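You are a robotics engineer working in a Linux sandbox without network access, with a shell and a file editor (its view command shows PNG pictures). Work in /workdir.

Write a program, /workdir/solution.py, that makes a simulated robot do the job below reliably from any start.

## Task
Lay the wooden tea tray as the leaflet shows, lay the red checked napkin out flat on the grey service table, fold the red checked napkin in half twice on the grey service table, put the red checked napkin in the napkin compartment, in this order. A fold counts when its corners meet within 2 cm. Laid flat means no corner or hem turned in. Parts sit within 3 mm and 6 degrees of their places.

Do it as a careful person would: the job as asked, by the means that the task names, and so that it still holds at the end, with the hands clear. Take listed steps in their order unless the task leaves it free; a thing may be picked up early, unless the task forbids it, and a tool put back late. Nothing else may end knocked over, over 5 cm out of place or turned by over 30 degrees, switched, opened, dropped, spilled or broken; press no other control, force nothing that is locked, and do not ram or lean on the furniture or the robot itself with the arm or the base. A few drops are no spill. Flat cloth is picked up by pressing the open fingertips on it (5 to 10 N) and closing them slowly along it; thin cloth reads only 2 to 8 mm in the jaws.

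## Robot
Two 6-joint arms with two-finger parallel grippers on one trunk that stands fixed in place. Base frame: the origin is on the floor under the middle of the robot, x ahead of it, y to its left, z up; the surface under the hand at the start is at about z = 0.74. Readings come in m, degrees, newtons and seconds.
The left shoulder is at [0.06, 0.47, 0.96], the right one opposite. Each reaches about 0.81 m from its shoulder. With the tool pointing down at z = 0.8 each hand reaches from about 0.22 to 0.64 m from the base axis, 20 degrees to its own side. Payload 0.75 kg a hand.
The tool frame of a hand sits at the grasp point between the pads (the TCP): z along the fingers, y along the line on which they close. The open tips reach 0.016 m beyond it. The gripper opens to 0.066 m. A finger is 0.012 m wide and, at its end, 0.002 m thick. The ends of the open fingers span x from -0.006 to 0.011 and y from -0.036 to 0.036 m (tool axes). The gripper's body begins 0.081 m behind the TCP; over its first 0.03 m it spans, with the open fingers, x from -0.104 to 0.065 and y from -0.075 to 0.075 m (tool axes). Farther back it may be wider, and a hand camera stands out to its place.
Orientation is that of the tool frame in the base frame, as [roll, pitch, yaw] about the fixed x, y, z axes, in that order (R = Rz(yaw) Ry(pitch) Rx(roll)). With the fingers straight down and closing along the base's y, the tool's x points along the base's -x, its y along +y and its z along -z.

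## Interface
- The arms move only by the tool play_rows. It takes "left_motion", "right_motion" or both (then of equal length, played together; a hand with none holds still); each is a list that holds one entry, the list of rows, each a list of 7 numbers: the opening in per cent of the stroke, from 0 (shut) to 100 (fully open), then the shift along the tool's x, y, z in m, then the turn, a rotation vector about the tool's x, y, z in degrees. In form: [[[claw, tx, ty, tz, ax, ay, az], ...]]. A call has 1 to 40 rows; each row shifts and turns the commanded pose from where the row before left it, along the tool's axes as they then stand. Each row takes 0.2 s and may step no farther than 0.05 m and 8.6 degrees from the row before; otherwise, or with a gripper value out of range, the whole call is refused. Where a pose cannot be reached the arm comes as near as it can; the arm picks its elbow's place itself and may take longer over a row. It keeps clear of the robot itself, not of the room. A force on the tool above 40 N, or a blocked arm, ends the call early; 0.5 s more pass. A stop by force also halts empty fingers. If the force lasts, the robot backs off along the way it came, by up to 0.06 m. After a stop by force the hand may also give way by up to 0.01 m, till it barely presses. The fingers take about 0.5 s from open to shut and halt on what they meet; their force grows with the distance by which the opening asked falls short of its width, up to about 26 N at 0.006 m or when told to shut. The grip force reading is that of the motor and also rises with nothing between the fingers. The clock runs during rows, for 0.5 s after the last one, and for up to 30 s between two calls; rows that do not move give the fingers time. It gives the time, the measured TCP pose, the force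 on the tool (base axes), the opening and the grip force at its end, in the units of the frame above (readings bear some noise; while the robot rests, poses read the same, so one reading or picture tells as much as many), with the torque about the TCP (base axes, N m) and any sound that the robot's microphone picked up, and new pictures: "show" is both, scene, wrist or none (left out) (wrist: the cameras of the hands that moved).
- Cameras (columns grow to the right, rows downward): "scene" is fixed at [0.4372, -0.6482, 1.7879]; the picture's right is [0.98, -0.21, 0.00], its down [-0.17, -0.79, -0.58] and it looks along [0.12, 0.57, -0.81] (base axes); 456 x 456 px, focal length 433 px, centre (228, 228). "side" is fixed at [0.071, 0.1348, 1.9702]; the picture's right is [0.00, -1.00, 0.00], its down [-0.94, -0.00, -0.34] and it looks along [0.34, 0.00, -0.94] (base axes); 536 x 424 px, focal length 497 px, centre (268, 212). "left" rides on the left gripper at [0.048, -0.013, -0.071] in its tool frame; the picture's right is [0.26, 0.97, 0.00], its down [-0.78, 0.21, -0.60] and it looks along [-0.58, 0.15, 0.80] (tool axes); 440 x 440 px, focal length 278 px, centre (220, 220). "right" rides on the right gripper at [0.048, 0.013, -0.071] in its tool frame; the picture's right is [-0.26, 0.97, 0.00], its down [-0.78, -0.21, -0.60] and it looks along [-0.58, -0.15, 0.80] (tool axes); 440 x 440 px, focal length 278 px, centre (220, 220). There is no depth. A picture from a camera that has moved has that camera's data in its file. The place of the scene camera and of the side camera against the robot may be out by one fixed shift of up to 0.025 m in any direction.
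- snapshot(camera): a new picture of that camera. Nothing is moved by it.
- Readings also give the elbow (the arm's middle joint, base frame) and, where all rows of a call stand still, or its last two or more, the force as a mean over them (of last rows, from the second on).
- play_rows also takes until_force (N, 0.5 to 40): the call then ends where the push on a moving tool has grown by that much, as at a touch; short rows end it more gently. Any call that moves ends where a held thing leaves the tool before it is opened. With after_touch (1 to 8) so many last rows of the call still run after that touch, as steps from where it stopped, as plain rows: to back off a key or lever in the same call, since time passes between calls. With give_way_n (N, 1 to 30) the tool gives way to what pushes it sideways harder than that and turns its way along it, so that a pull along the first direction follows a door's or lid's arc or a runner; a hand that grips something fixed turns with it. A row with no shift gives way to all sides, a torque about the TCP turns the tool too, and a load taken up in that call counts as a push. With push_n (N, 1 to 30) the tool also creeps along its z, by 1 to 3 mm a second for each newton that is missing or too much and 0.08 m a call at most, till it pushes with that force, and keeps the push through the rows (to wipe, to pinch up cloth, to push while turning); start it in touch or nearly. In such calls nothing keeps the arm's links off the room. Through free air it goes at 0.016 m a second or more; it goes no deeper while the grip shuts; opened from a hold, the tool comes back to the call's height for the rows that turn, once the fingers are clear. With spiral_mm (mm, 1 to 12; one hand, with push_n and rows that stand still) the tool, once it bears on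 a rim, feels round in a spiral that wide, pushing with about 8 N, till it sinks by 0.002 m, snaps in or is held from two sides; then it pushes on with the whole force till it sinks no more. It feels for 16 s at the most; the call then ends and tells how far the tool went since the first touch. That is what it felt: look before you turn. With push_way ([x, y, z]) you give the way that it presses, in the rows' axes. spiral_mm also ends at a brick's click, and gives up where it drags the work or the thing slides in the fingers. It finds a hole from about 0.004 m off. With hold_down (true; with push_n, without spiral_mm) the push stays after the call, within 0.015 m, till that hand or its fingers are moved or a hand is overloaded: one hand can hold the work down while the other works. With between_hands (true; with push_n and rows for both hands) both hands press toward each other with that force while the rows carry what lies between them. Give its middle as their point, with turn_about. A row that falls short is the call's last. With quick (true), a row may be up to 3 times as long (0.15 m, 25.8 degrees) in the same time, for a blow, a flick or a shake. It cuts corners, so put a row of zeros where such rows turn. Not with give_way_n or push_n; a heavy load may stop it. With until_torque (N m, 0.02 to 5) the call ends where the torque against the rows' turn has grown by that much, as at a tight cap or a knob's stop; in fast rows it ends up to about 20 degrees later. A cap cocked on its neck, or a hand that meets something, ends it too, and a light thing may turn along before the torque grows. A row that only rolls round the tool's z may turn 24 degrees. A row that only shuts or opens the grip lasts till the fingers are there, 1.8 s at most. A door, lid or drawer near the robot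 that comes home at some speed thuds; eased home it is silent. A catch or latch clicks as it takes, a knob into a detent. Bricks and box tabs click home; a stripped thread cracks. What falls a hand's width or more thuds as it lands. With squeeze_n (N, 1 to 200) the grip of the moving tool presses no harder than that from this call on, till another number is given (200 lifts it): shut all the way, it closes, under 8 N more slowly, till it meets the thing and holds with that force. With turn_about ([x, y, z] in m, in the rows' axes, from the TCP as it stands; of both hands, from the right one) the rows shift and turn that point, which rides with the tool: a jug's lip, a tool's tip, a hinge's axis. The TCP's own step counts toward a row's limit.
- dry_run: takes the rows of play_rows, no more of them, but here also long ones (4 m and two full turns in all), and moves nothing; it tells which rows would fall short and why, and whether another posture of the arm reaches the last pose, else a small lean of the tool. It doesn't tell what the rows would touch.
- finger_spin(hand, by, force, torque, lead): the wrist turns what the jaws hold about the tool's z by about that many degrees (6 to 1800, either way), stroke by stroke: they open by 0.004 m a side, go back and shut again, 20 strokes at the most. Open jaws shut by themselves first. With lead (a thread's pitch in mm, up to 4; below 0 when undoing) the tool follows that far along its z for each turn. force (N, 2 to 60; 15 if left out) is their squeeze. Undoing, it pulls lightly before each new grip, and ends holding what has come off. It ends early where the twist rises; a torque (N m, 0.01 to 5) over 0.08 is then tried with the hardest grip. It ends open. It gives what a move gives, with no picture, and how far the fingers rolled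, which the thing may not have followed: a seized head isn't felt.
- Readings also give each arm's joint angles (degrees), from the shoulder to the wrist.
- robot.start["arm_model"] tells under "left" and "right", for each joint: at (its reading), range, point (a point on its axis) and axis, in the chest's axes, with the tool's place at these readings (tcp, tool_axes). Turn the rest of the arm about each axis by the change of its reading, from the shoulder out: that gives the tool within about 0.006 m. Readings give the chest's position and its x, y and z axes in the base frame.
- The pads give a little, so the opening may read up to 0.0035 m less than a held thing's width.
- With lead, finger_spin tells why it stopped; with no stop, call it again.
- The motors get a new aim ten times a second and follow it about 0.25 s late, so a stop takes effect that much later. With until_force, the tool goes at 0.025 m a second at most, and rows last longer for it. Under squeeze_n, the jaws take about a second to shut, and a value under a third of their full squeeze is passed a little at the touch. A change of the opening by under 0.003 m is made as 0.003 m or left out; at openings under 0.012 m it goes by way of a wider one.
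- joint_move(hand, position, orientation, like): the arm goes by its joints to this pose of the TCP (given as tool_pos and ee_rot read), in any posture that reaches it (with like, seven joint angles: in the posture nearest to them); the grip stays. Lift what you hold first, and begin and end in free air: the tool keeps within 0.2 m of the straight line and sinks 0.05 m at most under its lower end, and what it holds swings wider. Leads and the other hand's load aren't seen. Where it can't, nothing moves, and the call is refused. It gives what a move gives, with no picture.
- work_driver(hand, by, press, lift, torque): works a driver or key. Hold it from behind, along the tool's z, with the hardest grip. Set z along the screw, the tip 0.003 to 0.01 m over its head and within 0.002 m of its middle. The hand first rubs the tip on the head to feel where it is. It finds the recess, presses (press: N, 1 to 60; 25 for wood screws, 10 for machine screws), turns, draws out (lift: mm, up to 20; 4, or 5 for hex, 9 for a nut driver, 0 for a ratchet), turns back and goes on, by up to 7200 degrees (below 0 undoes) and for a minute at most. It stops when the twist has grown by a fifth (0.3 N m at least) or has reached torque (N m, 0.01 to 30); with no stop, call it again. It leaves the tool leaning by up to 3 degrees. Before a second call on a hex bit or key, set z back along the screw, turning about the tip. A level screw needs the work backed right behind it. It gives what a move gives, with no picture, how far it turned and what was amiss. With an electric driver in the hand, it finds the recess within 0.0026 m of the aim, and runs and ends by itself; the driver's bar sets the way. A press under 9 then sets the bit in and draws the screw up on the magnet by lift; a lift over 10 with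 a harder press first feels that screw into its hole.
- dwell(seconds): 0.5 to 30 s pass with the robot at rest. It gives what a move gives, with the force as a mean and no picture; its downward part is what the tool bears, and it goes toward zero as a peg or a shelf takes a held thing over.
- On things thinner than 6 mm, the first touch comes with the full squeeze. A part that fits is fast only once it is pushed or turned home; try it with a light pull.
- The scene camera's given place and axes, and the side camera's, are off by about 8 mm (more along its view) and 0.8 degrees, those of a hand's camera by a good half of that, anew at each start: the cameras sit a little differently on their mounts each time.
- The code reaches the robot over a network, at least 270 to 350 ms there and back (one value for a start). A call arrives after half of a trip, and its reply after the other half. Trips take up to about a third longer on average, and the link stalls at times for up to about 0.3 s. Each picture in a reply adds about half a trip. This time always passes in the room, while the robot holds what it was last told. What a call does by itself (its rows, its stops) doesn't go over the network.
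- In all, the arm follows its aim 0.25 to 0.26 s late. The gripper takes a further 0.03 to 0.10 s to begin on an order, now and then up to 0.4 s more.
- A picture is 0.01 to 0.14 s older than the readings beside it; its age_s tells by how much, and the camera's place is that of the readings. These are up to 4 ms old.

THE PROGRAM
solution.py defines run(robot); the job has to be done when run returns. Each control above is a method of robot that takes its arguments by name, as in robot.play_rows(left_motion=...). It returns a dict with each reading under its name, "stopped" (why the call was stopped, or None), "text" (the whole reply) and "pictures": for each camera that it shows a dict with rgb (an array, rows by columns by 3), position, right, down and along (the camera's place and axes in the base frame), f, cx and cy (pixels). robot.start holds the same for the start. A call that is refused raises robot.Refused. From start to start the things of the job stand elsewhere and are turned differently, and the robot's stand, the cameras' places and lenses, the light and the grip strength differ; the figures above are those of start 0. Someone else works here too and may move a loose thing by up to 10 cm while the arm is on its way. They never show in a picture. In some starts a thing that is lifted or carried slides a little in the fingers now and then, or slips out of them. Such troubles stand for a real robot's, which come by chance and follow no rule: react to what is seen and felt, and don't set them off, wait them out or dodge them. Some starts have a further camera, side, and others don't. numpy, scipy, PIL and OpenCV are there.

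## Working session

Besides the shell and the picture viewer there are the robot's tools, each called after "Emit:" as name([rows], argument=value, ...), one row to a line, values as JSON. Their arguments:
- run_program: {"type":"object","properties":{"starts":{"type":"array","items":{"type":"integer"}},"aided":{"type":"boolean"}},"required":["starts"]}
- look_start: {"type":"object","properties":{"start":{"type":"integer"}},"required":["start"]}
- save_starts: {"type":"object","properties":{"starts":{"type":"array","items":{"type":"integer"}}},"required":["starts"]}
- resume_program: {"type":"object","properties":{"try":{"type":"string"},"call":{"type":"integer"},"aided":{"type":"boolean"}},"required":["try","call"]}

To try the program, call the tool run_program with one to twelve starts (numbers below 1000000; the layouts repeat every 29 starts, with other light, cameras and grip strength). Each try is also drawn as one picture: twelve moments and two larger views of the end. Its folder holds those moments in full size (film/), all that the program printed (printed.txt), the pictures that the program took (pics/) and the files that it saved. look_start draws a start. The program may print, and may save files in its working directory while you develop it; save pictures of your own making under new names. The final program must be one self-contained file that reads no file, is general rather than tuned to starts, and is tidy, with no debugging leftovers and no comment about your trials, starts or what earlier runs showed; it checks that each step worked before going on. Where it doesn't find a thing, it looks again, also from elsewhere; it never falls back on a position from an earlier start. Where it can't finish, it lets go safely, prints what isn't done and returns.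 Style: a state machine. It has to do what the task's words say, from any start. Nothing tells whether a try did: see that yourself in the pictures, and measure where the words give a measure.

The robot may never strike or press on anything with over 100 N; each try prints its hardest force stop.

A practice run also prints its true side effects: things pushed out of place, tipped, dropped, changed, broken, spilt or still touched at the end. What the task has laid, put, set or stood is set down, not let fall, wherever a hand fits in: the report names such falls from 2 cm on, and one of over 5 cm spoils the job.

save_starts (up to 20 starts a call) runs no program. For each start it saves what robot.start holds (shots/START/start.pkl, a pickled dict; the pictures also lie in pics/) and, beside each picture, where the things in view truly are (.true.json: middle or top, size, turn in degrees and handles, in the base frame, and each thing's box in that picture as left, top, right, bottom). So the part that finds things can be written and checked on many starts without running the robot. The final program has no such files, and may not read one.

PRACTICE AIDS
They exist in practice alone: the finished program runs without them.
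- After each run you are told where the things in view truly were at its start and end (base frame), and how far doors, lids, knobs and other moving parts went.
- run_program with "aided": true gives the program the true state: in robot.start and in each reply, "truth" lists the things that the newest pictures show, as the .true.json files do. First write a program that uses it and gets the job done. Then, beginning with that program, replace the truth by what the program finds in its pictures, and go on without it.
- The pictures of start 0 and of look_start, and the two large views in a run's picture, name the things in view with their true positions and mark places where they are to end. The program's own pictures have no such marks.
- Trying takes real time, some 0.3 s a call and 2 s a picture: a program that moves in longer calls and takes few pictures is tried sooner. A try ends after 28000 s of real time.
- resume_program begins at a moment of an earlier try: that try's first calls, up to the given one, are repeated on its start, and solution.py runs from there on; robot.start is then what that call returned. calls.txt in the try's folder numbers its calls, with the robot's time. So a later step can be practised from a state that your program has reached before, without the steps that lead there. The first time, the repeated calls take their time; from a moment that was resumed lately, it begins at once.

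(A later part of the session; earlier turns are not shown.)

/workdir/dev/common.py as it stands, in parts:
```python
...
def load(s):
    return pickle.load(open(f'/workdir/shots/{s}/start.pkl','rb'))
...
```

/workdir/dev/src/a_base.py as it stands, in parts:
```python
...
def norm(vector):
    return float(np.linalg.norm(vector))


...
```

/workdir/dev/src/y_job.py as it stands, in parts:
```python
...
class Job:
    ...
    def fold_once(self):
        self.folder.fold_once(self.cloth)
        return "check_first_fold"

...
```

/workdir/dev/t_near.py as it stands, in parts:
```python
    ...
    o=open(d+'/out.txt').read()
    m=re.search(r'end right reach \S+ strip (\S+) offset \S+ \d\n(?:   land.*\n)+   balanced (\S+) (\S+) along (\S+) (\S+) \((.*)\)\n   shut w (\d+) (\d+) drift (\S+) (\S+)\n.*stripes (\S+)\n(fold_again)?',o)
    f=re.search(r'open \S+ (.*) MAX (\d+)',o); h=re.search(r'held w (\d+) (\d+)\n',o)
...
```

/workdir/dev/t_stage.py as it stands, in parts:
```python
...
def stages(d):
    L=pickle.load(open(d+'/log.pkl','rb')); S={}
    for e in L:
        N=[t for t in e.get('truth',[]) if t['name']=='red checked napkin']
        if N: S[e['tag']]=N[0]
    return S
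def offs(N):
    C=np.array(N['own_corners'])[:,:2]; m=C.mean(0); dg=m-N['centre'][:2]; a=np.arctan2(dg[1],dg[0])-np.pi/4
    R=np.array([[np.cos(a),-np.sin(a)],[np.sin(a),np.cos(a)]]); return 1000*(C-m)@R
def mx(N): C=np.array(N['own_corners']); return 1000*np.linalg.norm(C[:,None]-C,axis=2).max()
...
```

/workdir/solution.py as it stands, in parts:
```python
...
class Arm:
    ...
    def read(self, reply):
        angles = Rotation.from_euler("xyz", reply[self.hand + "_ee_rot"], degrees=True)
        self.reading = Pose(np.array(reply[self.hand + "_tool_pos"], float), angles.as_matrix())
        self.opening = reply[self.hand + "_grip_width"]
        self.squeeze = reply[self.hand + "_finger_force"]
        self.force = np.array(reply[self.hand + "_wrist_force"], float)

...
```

```bash
cd /workdir/dev; cat src/f_napkin.py; cat dv.py; cat n1.py; cat f1.py; cat t_stage.py; cat build.py
```

```text
# ---------------------------------------------------------------- seeing the napkin

NAPKIN_SIDE, STRIPE_WIDTH = 0.322, 0.008


def disc(radius):
    size = 2 * int(round(radius)) + 1
    return cv2.getStructuringElement(cv2.MORPH_ELLIPSE, (size, size))


def largest_patch(mask):
    labels, count = ndimage.label(mask)
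    if count == 0:
        return mask.astype(bool)
    return labels == 1 + np.argmax(np.bincount(labels.ravel())[1:])


def red_and_pale(view, plan, clear):
    """Two maps over a plan, each 1 at its threshold: the napkin's red checks, and its pale stripes and hem."""
    smooth = np.log(cv2.GaussianBlur(view.rgb.astype(np.float32), (0, 0), 0.8) + 4)
    pixels = view.project(plan.points)
    colour = np.dstack([sample(smooth[..., k], pixels) for k in range(3)])
    r, g, b = np.moveaxis(colour, 2, 0)
    rough = ((r - g) - 1.5 * np.maximum(g - b, 0) > 0.3) & clear
    gap = plan.cell * ndimage.distance_transform_edt(~(rough | ((r - b > 0.35) & clear)))
    around = (gap > 0.015) & (gap < 0.05) & clear
    table = np.median(colour[around], 0) if around.any() else np.full(3, np.median(g))
    r, g, b = np.moveaxis(colour - table, 2, 0)
    return ((r - g) - 2 * np.maximum(g - b, 0)) / 0.35, (r + (r - g) - 2 * np.maximum(g - b - 0.1, 0)) / 0.35


class Cloth:
    """The napkin's footprint on a level plane round a point, put together from one or more pictures.

    What is pale counts as its hem up to a given distance from the red checks.
    """

    def __init__(self, views, near, span=0.36, z=TABLE_Z + 0.001, hem=0.02):
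        self.plan = plan = Plan(near[:2] - span, near[:2] + span, 0.0015, z)
        weight, red, pale = 1e-6, 0.0, 0.0
        for view in views:
            sight, clear = plan.points - view.camera.p, plan.laid(view, view.clear) > 0.99
            share = clear * (-sight[..., 2] / np.sum(sight ** 2, -1) ** 1.5) ** 2
            maps = np.clip(red_and_pale(view, plan, clear), -1, 2)
            weight, red, pale = weight + share, red + share * maps[0], pale + share * maps[1]
        self.seen, self.red, self.pale = weight > 1e-3, red / weight, pale / weight
        checks = cv2.morphologyEx((self.red > 1).astype(np.uint8), cv2.MORPH_OPEN, disc(1))
        core = largest_patch(cv2.morphologyEx(checks, cv2.MORPH_CLOSE, disc(7)))
        border = (ndimage.distance_transform_edt(~core) < hem / plan.cell) & (self.pale > 1)
        whole = cv2.morphologyEx((core | border).astype(np.uint8), cv2.MORPH_CLOSE, disc(2))
        self.mask = ndimage.binary_fill_holes(largest_patch(cv2.morphologyEx(whole, cv2.MORPH_OPEN, disc(2))))
        self.area = self.mask.sum() * plan.cell ** 2
        if self.area < 0.001:
            raise Trouble("the napkin is not in sight")
        contour = max(cv2.findContours(self.mask.astype(np.uint8), cv2.RETR_EXTERNAL, cv2.CHAIN_APPROX_NONE)[0], key=len)
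        self.rim = plan.at(contour[:, 0, ::-1])
        middle, _, angle = cv2.minAreaRect(self.rim[:, :2].astype(np.float32))
        self.centre, self.yaw = at_height(middle, TABLE_Z), wrap(angle, 90)
        self.size = np.ptp(self.rim @ spin(self.yaw), axis=0)[:2]
        self.corners = np.array([self.corner(self.yaw + diagonal) for diagonal in (45, 135, 225, 315)])
        self.hidden = ndimage.binary_dilation(~self.seen, iterations=3)[tuple(contour[:, 0, ::-1].T)]

    @property
    def pose(self):
        """The middle of its corners, and the turn of its sides."""
        sides = np.roll(self.corners, -1, 0) - self.corners
        askew = [wrap(bearing(side) - self.yaw, 90) for side in sides]
        return Pose(at_height(self.corners.mean(0), TABLE_Z), spin(self.yaw + np.median(askew)))

    @property
    def sides(self):
        """The lengths of its left, near, right and far sides."""
        return np.linalg.norm(np.roll(self.corners, -1, 0) - self.corners, axis=1)

    def is_folded(self, times):
        """Whether it has the area and the outline of the napkin folded in half so many times."""
        ideal = NAPKIN_SIDE / np.array([2, times])
        return self.area < 1.2 * ideal.prod() and np.abs(np.sort(self.size) - ideal - 0.005).max() < 0.025

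    def gap_to(self, point):
        return -cv2.pointPolygonTest(self.rim[:, :2].astype(np.float32), tuple(map(float, point[:2])), True)

    def corner(self, diagonal):
        """Where the two stretches of the rim meet that run up to its farthest point along a bearing."""
        tip = self.rim[np.argmax(self.rim @ heading(diagonal))]
        away = self.rim - tip
        distance, side = np.linalg.norm(away, axis=1), away @ heading(diagonal + 90)
        normals, offsets = [], []
        for sign in (1, -1):
            points = self.rim[(distance > 0.008) & (distance < 0.05) & (sign * side > 0), :2]
            if len(points) < 5:
                return tip
            normal = np.linalg.svd(points - points.mean(0), full_matrices=False)[2][1]
            normals.append(normal)
            offsets.append(normal @ points.mean(0))
        crossing = at_height(np.linalg.lstsq(np.array(normals), np.array(offsets), rcond=None)[0], tip[2])
        return crossing if norm(crossing - tip) < 0.01 else tip

    def edge(self, start, way, breadth=0.025):
        """How far the cloth reaches from a point along a direction, and how wide a red strip runs along it there.

        The strip is the lower of two layers, showing beyond the pale hem of the upper one.
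        """
        steps = np.arange(-0.08, 0.4, 0.0005)
        across = np.linspace(-breadth, breadth, 21)[:, None, None] * np.cross(UP, way)
        cells = self.plan.cells(start + steps[:, None] * way + across)[..., ::-1]
        inside = sample(self.mask.astype(np.float32), cells) > 0.5
        lines, last = np.arange(len(cells)), np.max(np.arange(len(steps)) * inside, 1)
        beyond = cells[lines, np.minimum(last + 10, len(steps) - 1)]
        lines = lines[(last > 50) & (sample(self.seen.astype(np.float32), beyond) > 0.99)]
        if len(lines) < 4:
            raise Trouble("an edge of the napkin is hidden")
        inward = np.median(sample(self.red, cells[lines[:, None], last[lines, None] - np.arange(6, 50)]), 0)
        hem = inward < 0.6 * np.maximum.accumulate(np.maximum(inward, 1.5))
        return float(np.median(steps[last[lines]])), 0.0005 * (6 + np.argmax(np.r_[hem, True]))


def stripe_beside(view, point, way, band, window=0.019):
    """How far left of a line the nearest pale stripe runs, over a stretch of that line, and how plain it is."""
    step, half = 0.00025, 16
    offsets = np.arange(-window - 2 * half * step, window + (2 * half + 0.5) * step, step)
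    pixels = view.project(at_height(point, TABLE_Z + 0.002) + offsets[:, None] * np.cross(UP, way)
                          + np.linspace(*band, 9)[:, None, None] * way)
    colour = np.log(view.rgb.astype(np.float32) + 4)
    pale, clear = sample(colour[..., 1] - colour[..., 0], pixels), sample(view.clear, pixels) > 0.99
    profile = np.where(clear.any(0), (pale * clear).sum(0) / np.maximum(clear.sum(0), 1), np.median(pale))
    score = np.convolve(profile, np.repeat([-1, 1, 1, -1], half) / (2 * half), "valid")
    return offsets[2 * half + np.argmax(score[:-1])], score.max()
import os,re,glob,pickle,sys
MOCK=os.getcwd()=='/tmp/mock'
def start_no():
    m=re.search(r'start(\d+)',os.getcwd()); return int(m.group(1)) if m else int(sys.argv[1])
def mm(v): return ','.join(str(int(round(x*1000))) for x in v)
class DEV:
    redone=0; want_redo=0; u=0
    napkin_only=False; verbose=True
    @staticmethod
    def begin(job):
        if not DEV.napkin_only: return 'find_tray'
        r=job.rig.robot; tray=stored_calibration(job.rig); S=Survey(job.rig); S.marks=[tray]; job.waiter=Waiter(S); job.folder=Folder(job.rig,job.waiter.room)
        for part,n in zip(PARTS,('small steel teapot','tea infuser','teapot lid','clay cup')):
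            if n in r.truth: job.waiter.room.parts[part]=Pose(at_height(r.truth[n]['centre'],TABLE_Z))
        job.waiter.laid=[POT,INFUSER,FILLED_POT,LID,CUP]
        job.rig.follow({h:[HOME[h]] for h in HANDS},opening=FULL_OPENING,step=.045)
        return 'check_flat'
    @staticmethod
    def enter(job,state):
        r=job.rig.robot; r.tag=state
        if state=='check_second_fold': DEV.u=90
        if state=='take_napkin': DEV.u=180
        if DEV.verbose: print('STATE',state,'t %.0f'%r.last['time'],'n',r.n)
        return state
    @staticmethod
    def seen(f,cloth,n):
        r=f.rig.robot; N=r.truth.get('red checked napkin')
        s='  saw%d c %s yaw %.0f size %s sides %s area %.3f hid %.2f'%(n,mm(cloth.centre[:2]),cloth.yaw,mm(cloth.size),mm(cloth.sides),cloth.area/NAPKIN_SIDE**2,cloth.hidden.mean())
        if N: s+=' | '+DEV.truth(r)
        print(s)
    @staticmethod
    def truth(r):
        N=r.truth['red checked napkin']; C=np.array(N['own_corners']); d=np.linalg.norm(C[:,None]-C,axis=2); P=C@spin(-DEV.u).T
        s='T c %s top %d open %s '%(mm(N['centre'][:2]),round(N['top_z']*1000-740),N['lies_open'])
        if d[0,3]<.2: s+='%s | %s'%(mm((P[0]-P[3])[:2]),mm((P[1]-P[2])[:2]))
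        else: s+='sides '+mm([d[k,k-1] for k in range(4)])
        if d[0,1]<.2: s+=' | %s MAX %d'%(mm((P[2]-P[3])[:2]),round(d.max()*1000))
        return s
    @staticmethod
    def say(f,tag):
        r=f.rig.robot; r.tag=tag; r.snapshot(camera='scene')
        if r.truth: print('  ',tag,DEV.truth(r))
    @staticmethod
    def shut(f,span):
        if span.length<.2: t=f.rig.robot.tag; f.rig.robot.tag='shut2'; f.rig.robot.snapshot(camera='left'); f.rig.robot.tag=t
    @staticmethod
    def lifted(f,span):
        if span.length<.2: t=f.rig.robot.tag; f.rig.robot.tag='lift2'; f.rig.robot.snapshot(camera='right'); f.rig.robot.tag=t
    deeper=(); trace=False
    @staticmethod
    def provoke(span,far,first):
        return span.through(span.end('left'),span.end('right')+.009*far) if first and start_no() in DEV.deeper else span
    @staticmethod
    def redo(span):
        if span.length<.2 and DEV.redone<DEV.want_redo: DEV.redone+=1; return True
def stored_calibration(rig):
    for f in sorted(glob.glob(f'/workdir/runs/*_start{start_no()}/log.pkl'))[::-1]:
        try: n=[e['notes'] for e in pickle.load(open(f,'rb')) if isinstance(e,dict) and 'cal' in e.get('notes',{})][-1]
        except Exception: continue
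        n2=[e['notes'] for e in pickle.load(open(f,'rb')) if isinstance(e,dict) and 'cal2' in e.get('notes',{})]
        for h in HANDS: a=rig[h]; a.offsets,a.shift,p,R=n['cal'][h]; a.mount=Pose(p,R)
        if n2: n={'cal':n2[-1]['cal2'],'tray':n2[-1]['tray2']}
        for h in HANDS: a=rig[h]; a.offsets,a.shift,p,R=n['cal'][h]; a.mount=Pose(p,R)
        rig.robot.note(cal=n['cal'],tray=n['tray'],cal2=n['cal'],tray2=n['tray']); return Pose(*n['tray'])
    raise Trouble('no calibration')
exec(open('/workdir/dev/dv.py').read())
DEV.napkin_only=True; DEV.verbose=False
DEV.trace=True
exec(open('/workdir/dev/dv.py').read())
DEV.napkin_only=False; DEV.verbose=True
"""corner offsets by stage, in the napkin's frame: a = toward the open side, b = away from the spine; relative to the corners' mean"""
import sys,glob,pickle,numpy as np
from common import *
def stages(d):
    L=pickle.load(open(d+'/log.pkl','rb')); S={}
    for e in L:
        N=[t for t in e.get('truth',[]) if t['name']=='red checked napkin']
        if N: S[e['tag']]=N[0]
    return S
def offs(N):
    C=np.array(N['own_corners'])[:,:2]; m=C.mean(0); dg=m-N['centre'][:2]; a=np.arctan2(dg[1],dg[0])-np.pi/4
    R=np.array([[np.cos(a),-np.sin(a)],[np.sin(a),np.cos(a)]]); return 1000*(C-m)@R
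def mx(N): C=np.array(N['own_corners']); return 1000*np.linalg.norm(C[:,None]-C,axis=2).max()
if __name__=='__main__':
    A=[];names=[]
    for run in sys.argv[1:]:
        for d in sorted(glob.glob(f'/workdir/runs/{run}_start*')):
            S=stages(d); out=open(d+'/out.txt').read()
            if 'check_napkin' not in S or 'lower layer' in out: continue
            mid=S.get('check_turn') or S.get('take_napkin')
            st=[S['check_second_fold'],mid,S['check_napkin']]
            if mx(st[0])>28: continue
            A.append([offs(N) for N in st]); names.append(d[-12:])
    A=np.array(A); np.set_printoptions(precision=1,suppress=True)
    print(len(A),'order 0 3 2 1')
    o=[0,3,2,1]
    for nm,X in (('table',A[:,0]),('wheel',A[:,1]),('tray',A[:,2]),('d wheel',A[:,1]-A[:,0]),('d stow',A[:,2]-A[:,1])):
        print('%8s'%nm,'a',X.mean(0)[o,0],'sd',X.std(0)[o,0],' b',X.mean(0)[o,1],'sd',X.std(0)[o,1],' 0-1 a %.1f sd %.1f'%((X[:,0,0]-X[:,1,0]).mean(),(X[:,0,0]-X[:,1,0]).std()))
"""build.py [dev [extra.py]] : joins src/*.py into ../solution.py"""
import glob,sys,re
s=''.join(open(f).read() for f in sorted(glob.glob('/workdir/dev/src/*.py')))
if len(sys.argv)>1:
    if len(sys.argv)>2: s+='\n\n'+open(sys.argv[2]).read()
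    s+="\n\nimport sys; sys.path.insert(0,'/workdir/dev')\nfrom harness import wrap as hwrap\nnp.set_printoptions(precision=3,suppress=True,linewidth=200)\nrun=hwrap(run)\n"
else: s=''.join(l for l in s.splitlines(True) if '# DEV' not in l)
open('/workdir/solution.py','w').write(s); print(len(s.splitlines()),'lines')
```

```bash
cd /workdir/dev; cat src/d_arms.py; cat src/a_base.py; cat t_v.py t_w.py; ls
```

```text
# ---------------------------------------------------------------- the arms

UPPER_ARM, FOREARM, HAND_LENGTH = 0.3059, 0.3, 0.2
SHOULDERS = {"left": np.array([0.06, 0.47, 0.96]), "right": np.array([0.06, -0.47, 0.96])}
DOWN = np.diag([-1.0, 1.0, -1.0])
TRAVEL_HEIGHT = TABLE_Z + 0.135
PARKED = {"left": Pose(np.array([0.32, 0.42, 0.96]), DOWN), "right": Pose(np.array([0.30, -0.40, 0.96]), DOWN)}
ROW_LIMITS = (0.0495, 8.5)
TOOL_IN_WRIST = np.array([[0.0, 0.0, 1.0], [0.0, 1.0, 0.0], [-1.0, 0.0, 0.0]])


def joints_of(hand, pose):
    """Waist, upper arm elevation, elbow bend, forearm roll, wrist pitch and wrist roll for a tool pose."""
    wrist = pose.p - HAND_LENGTH * pose.R[:, 2] - SHOULDERS[hand]
    span = min(norm(wrist), UPPER_ARM + FOREARM - 1e-4)
    elevation = np.degrees(np.arcsin(unit(wrist)[2])
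                           + np.arccos((UPPER_ARM ** 2 + span ** 2 - FOREARM ** 2) / (2 * UPPER_ARM * span)))
    bend = np.degrees(np.arccos((span ** 2 - UPPER_ARM ** 2 - FOREARM ** 2) / (2 * UPPER_ARM * FOREARM)))
    forearm = spin(bearing(wrist)) @ turn([0, bend - elevation, 0])
    wrist_angles = Rotation.from_matrix(forearm.T @ pose.R @ TOOL_IN_WRIST.T).as_euler("XYX", degrees=True)
    return np.r_[bearing(wrist), elevation, bend, wrist_angles]


def pose_of(hand, joints):
    waist, elevation, bend = joints[:3]
    upper = spin(waist) @ turn([0, -elevation, 0])
    forearm = upper @ turn([0, bend, 0])
    R = forearm @ Rotation.from_euler("XYX", joints[3:], degrees=True).as_matrix() @ TOOL_IN_WRIST
    return Pose(SHOULDERS[hand] + UPPER_ARM * upper[:, 0] + FOREARM * forearm[:, 0] + HAND_LENGTH * R[:, 2], R)


def within_reach(hand, pose):
    """Whether the arm takes this pose with some room left in every joint."""
    waist, elevation, bend, roll, pitch, wrist_roll = joints_of(hand, pose)
    return (abs(waist) < 110 and 12 < elevation < 125 and 27 < bend < 150
            and abs(roll) < 100 and 18 < pitch < 119 and abs(wrist_roll) < 165)


def joint_lag(joints, direction):
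    """How far the command has to lead the joints against sag and friction, by the way each last moved."""
    lever = np.cos(np.radians(joints[1]))
    friction = np.array([0.1, 0.39 + 0.55 * lever, 0.34, 0.15, 0.17, 0.1])
    return np.array([0, lever, 0, 0, 0, 0]) + friction * direction


def hand_axes(hand, point, lean=0.0, roll=0.0):
    """Fingers down, leaning away from the shoulder towards a point, rolled about their own axis."""
    return spin(bearing(point - SHOULDERS[hand])) @ turn([0, -lean, 0]) @ spin(roll) @ DOWN


def between(hand, start, end, share):
    """A pose on the straight way between two; wide turns go the way round that the wrist allows."""
    point, change = start.p + share * (end.p - start.p), turn_vector(end.R @ start.R.T)
    first, last = joints_of(hand, start), joints_of(hand, end)
    if norm(change) > 60 or abs(last[5] - first[5]) > 120:
        return Pose(point, pose_of(hand, first + share * (last - first)).R)
    return Pose(point, turn(share * change) @ start.R)


def fine_enough(poses, step, angle):
    return all(norm(b.p - a.p) <= step and norm(turn_vector(b.R @ a.R.T)) <= angle for a, b in zip(poses, poses[1:]))


def still(opening):
    """A row that only sets the jaws."""
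    return [100 * opening / FULL_OPENING] + 6 * [0]


class Arm:
    """One arm: its latest readings, its calibration and the state of its joints' friction."""

    def __init__(self, hand, start):
        self.hand = hand
        self.offsets, self.shift = np.zeros(6), np.zeros(3)
        self.direction = np.zeros(6)
        self.claw = FULL_OPENING
        self.read(start)
        given = self.reading.inverse() @ View(start["pictures"][hand]).camera
        self.given_mount = self.mount = Pose(given.p, turn(turn_vector(given.R)))

    def read(self, reply):
        angles = Rotation.from_euler("xyz", reply[self.hand + "_ee_rot"], degrees=True)
        self.reading = Pose(np.array(reply[self.hand + "_tool_pos"], float), angles.as_matrix())
        self.opening = reply[self.hand + "_grip_width"]
        self.squeeze = reply[self.hand + "_finger_force"]
        self.force = np.array(reply[self.hand + "_wrist_force"], float)

    def pose_at(self, joints):
        return pose_of(self.hand, joints + self.offsets).shifted(self.shift)

    @property
    def pose(self):
        return self.pose_at(joints_of(self.hand, self.reading))

    def view(self, picture):
        view = View(picture, self.pose @ self.mount)
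        hide_fingers(view, self.pose, self.opening)
        return view

    def rows(self, poses, opening):
        """The rows that take the tool through these true poses, and the joints' direction after each."""
        joints, direction = joints_of(self.hand, self.reading), self.direction
        command = pose_of(self.hand, joints + joint_lag(joints, direction))
        rows, directions = [], []
        for pose in poses:
            wanted = joints_of(self.hand, pose.shifted(-self.shift)) - self.offsets
            direction, joints = np.clip(direction + (wanted - joints) / 0.06, -1, 1), wanted
            following = pose_of(self.hand, joints + joint_lag(joints, direction))
            step, command = command.inverse() @ following, following
            rows.append([100 * opening / FULL_OPENING, *step.p, *turn_vector(step.R)])
            directions.append(direction)
        return np.round(rows, 6), directions


class Rig:
    """The two arms and the calls that move them. Poses are true poses of the tool, by hand."""

    def __init__(self, robot):
        self.robot = robot
        self.arms = {hand: Arm(hand, robot.start) for hand in HANDS}
        self.views = {}

    def __getitem__(self, hand):
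        return self.arms[hand]

    def play(self, rows, show=False, **options):
        """Plays rows by hand; gives the reason if the call was stopped."""
        motions = {hand + "_motion": [np.asarray(rows[hand], float).tolist()] for hand in rows}
        reply = self.robot.play_rows(**motions, show="wrist" if show else "none", **options)
        for arm in self.arms.values():
            arm.read(reply)
        for hand in rows:
            self[hand].claw = rows[hand][-1][0] / 100 * FULL_OPENING
        self.views = {hand: self[hand].view(picture) for hand, picture in reply["pictures"].items()}
        return reply["stopped"]

    def plan_rows(self, paths, opening, step, rest, pace):
        poses = {hand: [self[hand].pose] for hand in paths}
        for leg in zip(*paths.values()):
            count = 1
            while True:
                legs = {hand: [between(hand, poses[hand][-1], end, share) for share in np.linspace(0, 1, count + 1)]
                        for hand, end in zip(paths, leg)}
                if count > 120 or all(fine_enough(part, pace * step, pace * 7) for part in legs.values()):
                    break
                count += 1 + count // 4
            for hand in paths:
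                poses[hand] += legs[hand][1:]
        return {hand: self[hand].rows(route[1:] + rest * route[-1:], self[hand].claw if opening is None else opening)
                for hand, route in poses.items()}

    def follow(self, paths, opening=None, step=0.03, rest=0, show=False, **options):
        """Takes the hands through their lists of poses in step with each other."""
        for pace in (1.0, 0.75, 0.5):
            plans = self.plan_rows(paths, opening, step, rest, pace)
            steps = np.concatenate([rows for rows, _ in plans.values()])[:, 1:].reshape(-1, 2, 3)
            if np.all(np.linalg.norm(steps, axis=2) < ROW_LIMITS):
                break
        total = len(steps) // len(paths)
        for part in np.array_split(np.arange(total), -(-total // 40)):
            stopped = self.play({hand: plans[hand][0][part] for hand in paths}, show and part[-1] == total - 1, **options)
            for hand in paths:
                self[hand].direction = plans[hand][1][part[-1]]
            if stopped:
                return stopped
        return None

    def go(self, hand, *poses, **options):
        return self.follow({hand: poses}, **options)

    def travel(self, hand, pose, **options):
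        """Goes to a pose by a way that is high enough to pass over all that stands on the table."""
        ends = (self[hand].pose, pose)
        if norm(level(pose.p - ends[0].p)) > 0.02 or norm(turn_vector(pose.R @ ends[0].R.T)) > 10:
            ends = [end.raised(max(TRAVEL_HEIGHT - end.p[2], 0.0)) for end in ends]
        stops = [stop for stop, same in zip(ends, (self[hand].pose, pose)) if stop.p[2] > same.p[2] + 0.002]
        stopped = self.go(hand, *stops, pose, step=0.04, **options)
        if stopped:
            raise Trouble(f"the {hand} hand was stopped on its way: {stopped}")

    def park(self, hand):
        if norm(self[hand].pose.p - PARKED[hand].p) > 0.03:
            self.travel(hand, PARKED[hand], opening=FULL_OPENING)

    def settle(self, goals, within=0.001, tries=5, **options):
        """Repeats a move until the readings agree with the goals."""
        for _ in range(tries):
            away = {hand: [goal] for hand, goal in goals.items() if norm(self[hand].pose.p - goal.p) > within
                    or norm(turn_vector(self[hand].pose.R @ goal.R.T)) > 500 * within}
            if not away or self.follow(away, rest=1, **options):
                return

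    def grip(self, hands, opening, rows=3, **options):
        """Opens or shuts the fingers evenly over so many rows, with the hands at rest."""
        ramps = {hand: np.linspace(self[hand].claw, opening, rows + 1)[1:] for hand in hands}
        return self.play({hand: [still(width) for width in ramp] for hand, ramp in ramps.items()}, **options)

    def look(self, hand):
        return self[hand].view(self.robot.snapshot(camera=hand)["pictures"][hand])
"""Lays the tea tray, folds the napkin twice and puts it in its compartment.

Lengths are in metres and angles in degrees, in the robot's base frame unless said otherwise.
"""
from collections import Counter
from contextlib import suppress
from dataclasses import dataclass, field, replace
from itertools import chain, product

import cv2
import numpy as np
from scipy import ndimage
from scipy.optimize import least_squares
from scipy.spatial.transform import Rotation

HANDS = ("left", "right")
OTHER = dict(zip(HANDS, reversed(HANDS)))
UP = np.array([0.0, 0.0, 1.0])
TABLE_Z = 0.74


class Trouble(Exception):
    """A step did not work out; the state machine decides what follows."""


# ---------------------------------------------------------------- geometry

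def turn(vector):
    return Rotation.from_rotvec(vector, degrees=True).as_matrix()


def turn_vector(matrix):
    return Rotation.from_matrix(matrix).as_rotvec(degrees=True)


def spin(angle):
    return turn(angle * UP)


def norm(vector):
    return float(np.linalg.norm(vector))


def unit(vector):
    return vector / np.maximum(np.linalg.norm(vector, axis=-1, keepdims=True), 1e-12)


def wrap(angle, period=360.0):
    return (angle + period / 2) % period - period / 2


def bearing(vector):
    return float(np.degrees(np.arctan2(vector[1], vector[0])))


def heading(angle):
    a = np.radians(angle)
    return np.stack([np.cos(a), np.sin(a), 0 * a], -1)


def at_height(point, z):
    return np.array([point[0], point[1], z])


def level(vector):
    return at_height(vector, 0.0)


def tilt_between(a, b):
    """The shortest turn that takes direction a to direction b, as a rotation vector."""
    axis = np.cross(a, b)
    return unit(axis) * np.degrees(np.arctan2(norm(axis), a @ b))


@dataclass
class Pose:
    p: np.ndarray
    R: np.ndarray = field(default_factory=lambda: np.eye(3))

    def __matmul__(self, other):
        return Pose(self.p + self.R @ other.p, self.R @ other.R)

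    def __call__(self, points):
        return self.p + np.asarray(points) @ self.R.T

    def inverse(self):
        return Pose(-self.R.T @ self.p, self.R.T)

    def shifted(self, by):
        return Pose(self.p + by, self.R)

    def raised(self, by):
        return self.shifted(by * UP)

    def turned(self, R, about):
        return Pose(about + R @ (self.p - about), R @ self.R)


def upright(pose):
    return Pose(pose.p, spin(bearing(pose.R[:, 0])))
from common import *
import sys
ims=[];lab=[]
for s in sys.argv[2:]:
    L=readlog(f'{sys.argv[1]}_start{s}')
    for t in ('check_second_fold','check_turn','check_napkin'):
        es=[(e,c) for e in L if e['tag']==t for c in e['pictures'] if c in('left','right')]
        e,c=es[0]; p=e['pictures'][c]; N=[t for t in e['truth'] if 'napkin' in t['name'] and 'red' in t['name']][0]
        u=proj(p,N['centre']); im=crop(p['rgb'],u,140,1.3)[0]
        ims.append(np.clip(im*(110/max(im.mean(),40))**.7,0,255).astype(np.uint8)); lab.append(f"{s} {t}")
sheet(ims,3,'/workdir/view/a.png',lab)
from common import *
import sys
ims=[];lab=[]
for a in sys.argv[1:]:
    d,t,c,k=a.split(':'); L=readlog(d.replace('/','_start')); es=[e for e in L if e['tag']==t and c in e['pictures']]
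    for j in k.split(','):
        im=es[int(j)]['pictures'][c]['rgb']; ims.append(np.clip(im*(110/max(im.mean(),40))**.7,0,255).astype(np.uint8)); lab.append(f'{d} {t} {j}')
sheet(ims,3,'/workdir/view/a.png',lab)
__pycache__
ba.pkl
ba2.py
ba_data.py
build.py
calls.py
common.py
dv.py
e1.py
e2.py
e3.py
ed.py
err2.py
err_model.py
f1.py
f2search.py
fingers_ba.py
fric.py
g.npy
harness.py
hover.py
jit.pkl
jit.py
kin0.py
lib.py
mk.py
mock.py
mock2.py
mock3.py
n1.py
o.sh
old
oldlib.py
p.sh
partdata.py
phases.py
probe_base.py
q.sh
r.sh
resid.py
score.py
show.py
shw.py
slack.py
slides.py
src
t_abs.py
t_bias.py
t_cloth.py
t_end.py
t_f1.py
t_f2.py
t_far.py
t_flat.py
t_flat2.py
t_hang.py
t_held.py
t_heldpot.py
t_hem.py
t_inf.py
t_lev.py
t_lid.py
t_mesh.py
t_near.py
t_np.py
t_p2.py
t_part2.py
t_pot.py
t_reg.py
t_shut.py
t_shut2.py
t_shut3.py
t_shut4.py
t_spot.py
t_st.py
t_stage.py
t_stripe.py
t_sur.py
t_u2.py
t_under.py
t_v.py
t_w.py
t_yaw.py
tab.py
tang.py
trace.py
tray_ba.py
xf.py
xg.py
xn.py
xo.py
xp.py
xq.py
xr.py
xs.py
xt.py
xu.py
xv.py
xw.py
xx.py
zoom.py
```

```bash
cd /workdir/dev; cat > t_all.py <<'E'
"""per start: F1 offsets, then a/b offsets (0,3,2,1) on table, after wheel, in tray"""
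import sys,glob,pickle,numpy as np,re
from t_stage import *
def row(d):
    S=stages(d); out=open(d+'/out.txt').read(); r={}
    if 'check_first_fold' in S:
        L=pickle.load(open(d+'/log.pkl','rb'))
        N=[t for e in L if e['tag']=='check_first_fold' for t in e.get('truth',[]) if t['name']=='red checked napkin']
        N=[n for n in N if np.linalg.norm(np.subtract(n['own_corners'][0],n['own_corners'][3]))<.1]
        if N:
            C=1000*np.array(N[0]['own_corners'])[:,:2]; r['f1']=np.r_[C[0]-C[3],C[1]-C[2]]
    m=re.findall(r'end right reach \S+ strip (\S+)',out); r['strip']=float(m[-1]) if len(m)>1 else np.nan
    for k,t in (('table','check_second_fold'),('wheel','check_turn'),('s0','stow0'),('s1','stow1'),('s2','stow2'),('s3','stow3'),('s4','stow4'),('tray','check_napkin')):
        if t in S: r[k]=offs(S[t]); r[k+'m']=mx(S[t])
    return r
f=lambda v:' '.join('%3.0f'%x for x in v)
if __name__=='__main__':
    o=[0,3,2,1]
    for run in sys.argv[1:]:
        for d in sorted(glob.glob(f'/workdir/runs/{run}_start*')):
            r=row(d); s=d[-12:].replace('_start','/')
            if 'f1' in r: s+=' F1 '+f(r['f1'])+' st %2.0f'%r['strip']
            for k in ('table','tray'):
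                if k in r: s+=' | a '+f(r[k][o,0])+' b '+f(r[k][o,1])+' M%3.0f'%r[k+'m']
            s+=' | 0-1: '+f([r[k][0,0]-r[k][1,0] for k in ('table','wheel','s0','s1','s2','s3','s4','tray') if k in r])
            print(s)
E
python3 t_all.py 038 040 041
```

```text
038/169 F1  -6   4  -1   7 st 12 | a  -4  -4   8   0 b  -3  -4   5   1 M 15 | a  -4  -3   4   2 b  -1  -0   2  -1 M  8 | 0-1:  -4  -5  -6
038/203 F1  -6   4  -1   4 st 14 | a   1   2  -1  -2 b  -6   1   4   1 M 10 | a   7  -1  -4  -2 b   0   1  -1  -0 M 11 | 0-1:   3   3   9
038/204 F1  -7   6  -3   6 st 13 | a  72 -94 -43  65 b -34  -6  71 -31 M168 | 0-1:   7
038/205 F1   1   2   3   4 st 20 | a -11  -9  23  -2 b   2   8 -14   4 M 40 | a  -5  -8  20  -7 b   6   7 -12  -2 M 35 | 0-1:  -9  -7   2
038/206 F1  -5   6   1   5 st 17 | a -29  -2  15  16 b  -2   3   7  -9 M 46 | a -19  -3  12  11 b  -0   4   2  -6 M 31 | 0-1: -45 -39 -30
038/207 F1  -8   4  -1   4 st 14 | a  -0  -1   3  -2 b  -4  -0   3   2 M  8 | a   8   1  -3  -6 b   2   2  -2  -2 M 14 | 0-1:   2   5  13
038/209 F1 -10   5   0   5 st 14 | a   0   4   2  -6 b  -5  -1   4   2 M 11 | a   7   5  -4  -7 b  -0  -0  -0   1 M 14 | 0-1:   6   9  14
038/210 F1  -6   2   0   5 st 16 | a   1  -2   2  -2 b  -5   2   4  -1 M  9 | a   3  -1   1  -2 b  -0   1  -0  -1 M  6 | 0-1:   3   4   5
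038/211 F1  -5   7  -4   8 st 12 | a -19  -2  12   9 b -15   5   8   2 M 38 | a  -6  -2   3   4 b -20   8   6   7 M 29 | 0-1: -27  -5 -10
038/212 F1  -7   2   0   5 st 12 | a   0  -3   7  -3 b  -6   1   4   1 M 12 | a   1  -3   4  -3 b  -1   2   2  -4 M  9 | 0-1:   4   3   4
038/213 F1  -8   2   0   3 st 14 | a  -5   3   3  -2 b  -5   1   3   1 M 11 | a  -8   3   2   3 b  -3   0   1   2 M 12 | 0-1:  -3  -4 -11
038/214 F1   0   5   0  14 st 12 | a  -4   3   4  -3 b  -3   3   3  -2 M  9 | a   4   5  -2  -7 b  -1   4   3  -6 M 16 | 0-1:  -1   0  11
040/215 F1  -6   5   0   5 st 14 | a   0  -2   3  -2 b  -4   0   3   0 M  8 | a   2   0   1  -3 b  -1   2  -1  -1 M  5 | 0-1:   2   3   5
040/217 F1 -10   4   3   4 st 14 | a  -4  -4   7   1 b  -7   2   5  -1 M 16 | a  -2  -3   4   0 b  -3   3   2  -3 M  8 | 0-1:  -5  -4  -2
040/218 F1 -10   2   2   6 st 14 | a   4  -2   1  -3 b  -5   2   4  -0 M 10 | a   7  -0  -1  -6 b  -2   4   4  -6 M 13 | 0-1:   7   7  12
040/221 F1  -9   8  -1   5 st 14 | a   4  -1  -2  -1 b  -6   0   4   1 M 12 | a  11   1  -6  -6 b   0  -1   0   1 M 17 | 0-1:   5  10  17
040/224 F1  -3   6   0   6 st 15 | a   3  -4   5  -4 b  -6  -3   5   4 M 12 | a   7  -3   4  -9 b  -0  -1   3  -2 M 16 | 0-1:   8   9  16
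040/227 F1  -2   7  -2  13 st 15 | a -14   7   9  -1 b  -2  -0   4  -1 M 24 | a  -4   3   4  -2 b  -1   3   2  -3 M  9 | 0-1: -13 -13  -2
040/228 F1  -5   2  -1   7 st 14 | a  -1  -4   4   1 b  -5   1   5  -1 M 11 | a   4  -1   1  -4 b  -0   4   3  -7 M 12 | 0-1:  -2   0   9
040/229 F1  -8   5  -3  11 st 16 | a  -3  -1   5  -0 b  -2   1   4  -4 M 10 | a   7  -0  -1  -5 b  -2   2  -1   1 M 12 | 0-1:  -3  -2  12
040/230 F1 -10   5   2   5 st 14 | a  -0   0   1  -2 b  -7   1   5   1 M 11 | a  11   2  -5  -8 b  -4   4   6  -6 M 19 | 0-1:   1  13  19
040/231 F1 -10   1   3   1 st 14 | a  -2  -0   1   2 b   0   1   8  -9 M 17 | a  -0   2  -0  -1 b   7   4   3 -15 M 22 | 0-1:  -4  -1   0
041/203 F1  -7   5  -2   5 st 13 | a  -2   4   0  -3 b  -4  -1   2   3 M  8 | a   8   1  -6  -4 b   0   0  -1   1 M 14 | 0-1:   1   4   4   5  12  13  12  12
041/207 F1  -8   4  -2   5 st 14 | a   1  -3   4  -2 b  -5   0   4   1 M  9 | a   2  -2   4  -4 b  -0   0   3  -3 M  9 | 0-1:   3   2   6   6   6   6   6   6
041/209 F1  -8  14  -8  12 st  6 | a  72 -95 -40  63 b -37  -7  72 -28 M170 | 0-1:  10
041/212 F1  -7   1   5   5 st 15 | a   4   2   1  -6 b  -8  -1   4   4 M 15 | a   7   2  -3  -5 b   1   1  -1  -2 M 13 | 0-1:  10  12   9   9  11  13  12  12
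041/215 F1  -7   4   0   4 st 14 | a   3  -8   4   1 b  -3   1  -0   2 M 13 | a   5  -9   2   1 b  -5  -1   3   4 M 15 | 0-1:   2   2   2   1  -1   4   4   4
041/217 F1 -10   5  -3   6 st 12 | a   7  -2  -1  -3 b  -6   1   3   1 M 13 | a  12   2  -6  -8 b  -1   5   3  -7 M 22 | 0-1:  10   7  17  18  19  20  21  21
041/218 F1 -10   2   5   5 st 14 | a   5  -0   1  -6 b  -8   0   5   2 M 15 | a  14   2  -6 -10 b  -2   4   5  -6 M 25 | 0-1:  11  12  17  22  24  25  24  24
041/221 F1  -7   9  -3   6 st 10 | a   5  -1   1  -5 b  -5   1   4  -0 M 12 | a   9   1  -2  -9 b   0   0  -0  -0 M 18 | 0-1:  10  11  12  12  17  18  18  18
041/224 F1  -5   6  -5   6 st 10 | a   6  -1  -2  -3 b  -6  -1   4   2 M 14 | a  10  -1  -4  -5 b   0   1  -0  -1 M 16 | 0-1:   9  11  11  11  16  17  16  16
041/228 F1  -4   3   1   7 st 14 | a   5   2  -1  -7 b  -6   2   4   0 M 14 | a  10   4  -5  -9 b   1   4   3  -8 M 21 | 0-1:  12  12  11  12  14  14  19  19
041/230 F1  -9   4   0   5 st 14 | a   4   3   3 -11 b  -3  -1   0   3 M 16 | a   7   3  -0 -10 b  -0   2   3  -5 M 18 | 0-1:  15  15  14  15  16  17  17  17
041/231 F1  -6  -5   6   1 st 16 | a -27   6  16   5 b  -4   2   3  -0 M 43 | a -26   3  14   8 b   2   1  -2  -1 M 40 | 0-1: -33 -32 -34 -34 -36 -34 -34 -34
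```

```bash
cd /workdir/dev; diff old/src_038/l_folder.py src/l_folder.py; diff old/src_038/k_cloth.py src/k_cloth.py; ls /workdir/runs/040_start217 /workdir/runs/041_start217; cat /workdir/runs/041_start217/out.txt; grep -v STATE /workdir/runs/040_start217/out.txt | tail -32
```

```text
11a12
> WHEEL_BACK = 20     # turning too far and back again undoes the lag of the lowest layer
158,166d158
<     def layer_left(self, span):
<         """Whether red cloth still lies on the table just outside the lifted right hand."""
<         view, outward = self.rig.look("right"), span.outward("right")
<         patch = [span.end("right", 0.001) + out * outward + aside * np.cross(outward, UP)
<                  for out, aside in product(np.linspace(0.004, 0.008, 3), np.linspace(-0.014, 0.004, 10))]
<         red, green = (sample(view.rgb[..., k].astype(float), view.project(np.array(patch))) + 8 for k in (0, 1))
<         print('   under',np.round(np.percentile(red/green,70),2))  # DEV
<         return np.percentile(red / green, 70) > 1.3
< 
206d197
<         span=DEV.provoke(span,far,choosy)  # DEV
224,228c215
<         span = self.pinch(span, pressed, even)
<         if self.layer_left(span):
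<             spread(rig, HANDS, press_down(rig, {hand: span.upright(hand) for hand in HANDS}, 4))
<             raise Trouble("the lower layer of the napkin hasn't come up")
<         return span
---
>         return self.pinch(span, pressed, even)
253a241
>         angles = np.r_[np.linspace(0, turning + WHEEL_BACK, 7), turning + WHEEL_BACK / 2, turning]
255,256c243,244
<             path = [reaching("left", start + share * (end - start), facing(forward + share * turning, 0))
<                     for share in np.linspace(0, 1, 7)]
---
>             path = [reaching("left", start + min(k / 6, 1) * (end - start), facing(forward + angle, 0))
>                     for k, angle in enumerate(angles)]
304a293
>         if DEV.trace: [(DEV.say(self,f'stow{k}'),self.through(st,step=.025)) for k,st in enumerate(stations)]; DEV.say(self,'stow4'); stations=stations[-1:]  # DEV
/workdir/runs/040_start217:
calls.txt
film
film.png
log.pkl
out.txt
pics
printed.txt
solution.py

/workdir/runs/041_start217:
calls.txt
film
film.png
log.pkl
out.txt
pics
printed.txt
solution.py
  saw10 c 385,89 yaw 9 size 329,331 sides 313,320,326,325 area 0.988 hid 0.02 | T c 386,87 top 2 open 1.0 sides 321,322,323,323
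   drag left 131,135 0 by 64,-50
   drag right 131,-111 30 by 16,-54
  saw6 c 423,59 yaw -5 size 335,327 sides 320,324,326,323 area 0.985 hid 0.00 | T c 428,57 top 5 open 1.0 sides 319,323,322,322
   end left reach 10.0 strip 3.0 offset 2.3 1
   end right reach 18.5 strip 25.0 offset -8.0 1
   land 0.1 0.7
   shut w 22 24 drift -0.0 -2.3
  saw2 c 372,65 yaw -1 size 170,330 sides 164,330,163,314 area 0.501 hid 0.00 | T c 375,61 top 15 open 0.52 -10,5 | -3,6
   end left reach 5.5 strip 19.5 offset 0.5 1
   end right reach 7.5 strip 12.5 offset 2.3 1
   land -1.7 -0.5
   land -0.7 0.9
   balanced -1.0 1.6 along 0.6 0.7 (10, 18)
   shut w 22 48 drift 0.1 -0.4
   stripes 18,-26
   held w 20 40
  saw2 c 403,75 yaw -1 size 163,166 sides 144,162,161,162 area 0.245 hid 0.00 | T c 405,70 top 23 open 0.27 -9,8 | 2,2 | -1,-2 MAX 13
  tray 0.98 [[0.4, 0.1, -0.9], [0.3, 0.1, -0.2]]
  saw2 c 374,85 yaw 0 size 165,167 sides 161,155,163,159 area 0.247 hid 0.00 | T c 376,78 top 24 open 0.27 -7,-9 | -6,0 | 2,-2 MAX 11
   shovel True gap 21 fw -1 [-0.   -0.07 -1.  ] [-0.   -1.    0.07]
   in [ 6.3 13.8  2.7]
   spine w 24
   stow0 T c 375,60 top 43 open 0.23 -8,7 | 5,8 | 3,1 MAX 16
   stow1 T c 374,-39 top 80 open 0.21 -8,7 | 5,9 | 4,1 MAX 18
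   stow2 T c 375,-131 top 83 open 0.22 -8,8 | 5,8 | 5,2 MAX 18
   stow3 T c 374,-200 top 60 open 0.22 -10,4 | 3,6 | 7,1 MAX 21
   stow4 T c 375,-258 top 47 open 0.25 -9,6 | 3,10 | 8,1 MAX 21
  saw2 c 369,-259 yaw -4 size 171,165 sides 171,155,150,168 area 0.243 hid 0.00 | T c 375,-261 top 36 open 0.27 -10,6 | 3,10 | 8,1 MAX 22
  in box 3,-7 tray 3,-2
  beyond -9,-23 folded True
Done.
   low [ 2.6  3.  23.9]
   set [ 2.6  3.  23.9] [-4.  -2.8 16.5]
  tray 0.59 [[0.5, 0.3, 0.3], [0.1, 0.3, 1.0]]
  check cup 1.57 [0.6 0.9] rise -0.7 twist 0.0
  saw10 c 385,89 yaw 9 size 329,331 sides 314,320,326,324 area 0.989 hid 0.02 | T c 386,87 top 2 open 1.0 sides 321,322,323,323
   drag left 131,135 0 by 64,-50
   drag right 71,-135 10 by 12,-45
  saw6 c 421,57 yaw -4 size 333,329 sides 320,323,326,325 area 0.985 hid 0.00 | T c 425,55 top 2 open 1.0 sides 320,323,323,323
   end left reach 9.5 strip 3.0 offset 3.5 1
   end right reach 19.5 strip 25.0 offset -8.2 1
   land -0.0 -1.5
   shut w 24 24 drift -0.1 -1.4
  saw2 c 372,64 yaw -1 size 173,329 sides 164,327,162,314 area 0.501 hid 0.00 | T c 375,61 top 15 open 0.53 -10,4 | 3,4
   end left reach 3.5 strip 19.5 offset -1.2 1
   end right reach 9.0 strip 14.5 offset 1.8 1
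   land -2.5 3.3
   land 1.5 0.3
   land -0.7 -0.7
   balanced -1.0 2.3 along 0.8 -0.0 (8, 20)
   shut w 36 40 drift -1.1 -1.2
   stripes 17,-26
   held w 16 36
  saw2 c 401,75 yaw -4 size 164,168 sides 137,166,163,159 area 0.239 hid 0.00 | T c 401,70 top 33 open 0.27 0,9 | 6,6 | -11,-3 MAX 16
  tray 0.71 [[0.7, -0.1, -0.2], [0.7, -0.1, -0.4]]
  saw3 c 369,78 yaw -1 size 161,169 sides 162,143,153,163 area 0.233 hid 0.00 | T c 368,74 top 36 open 0.26 -10,0 | -6,6 | 3,-10 MAX 16
   shovel True gap 21 fw -5 [-0.   -0.07 -1.  ] [-0.   -1.    0.07]
   in [ 6.3 13.4  2.6]
   spine w 24
  saw2 c 369,-255 yaw -2 size 161,174 sides 159,163,160,164 area 0.244 hid 0.00 | T c 369,-260 top 31 open 0.27 -1,6 | 4,5 | -7,1 MAX 8
  in box 2,-3 tray 3,-2
  beyond -19,-25 folded True
Done.
```

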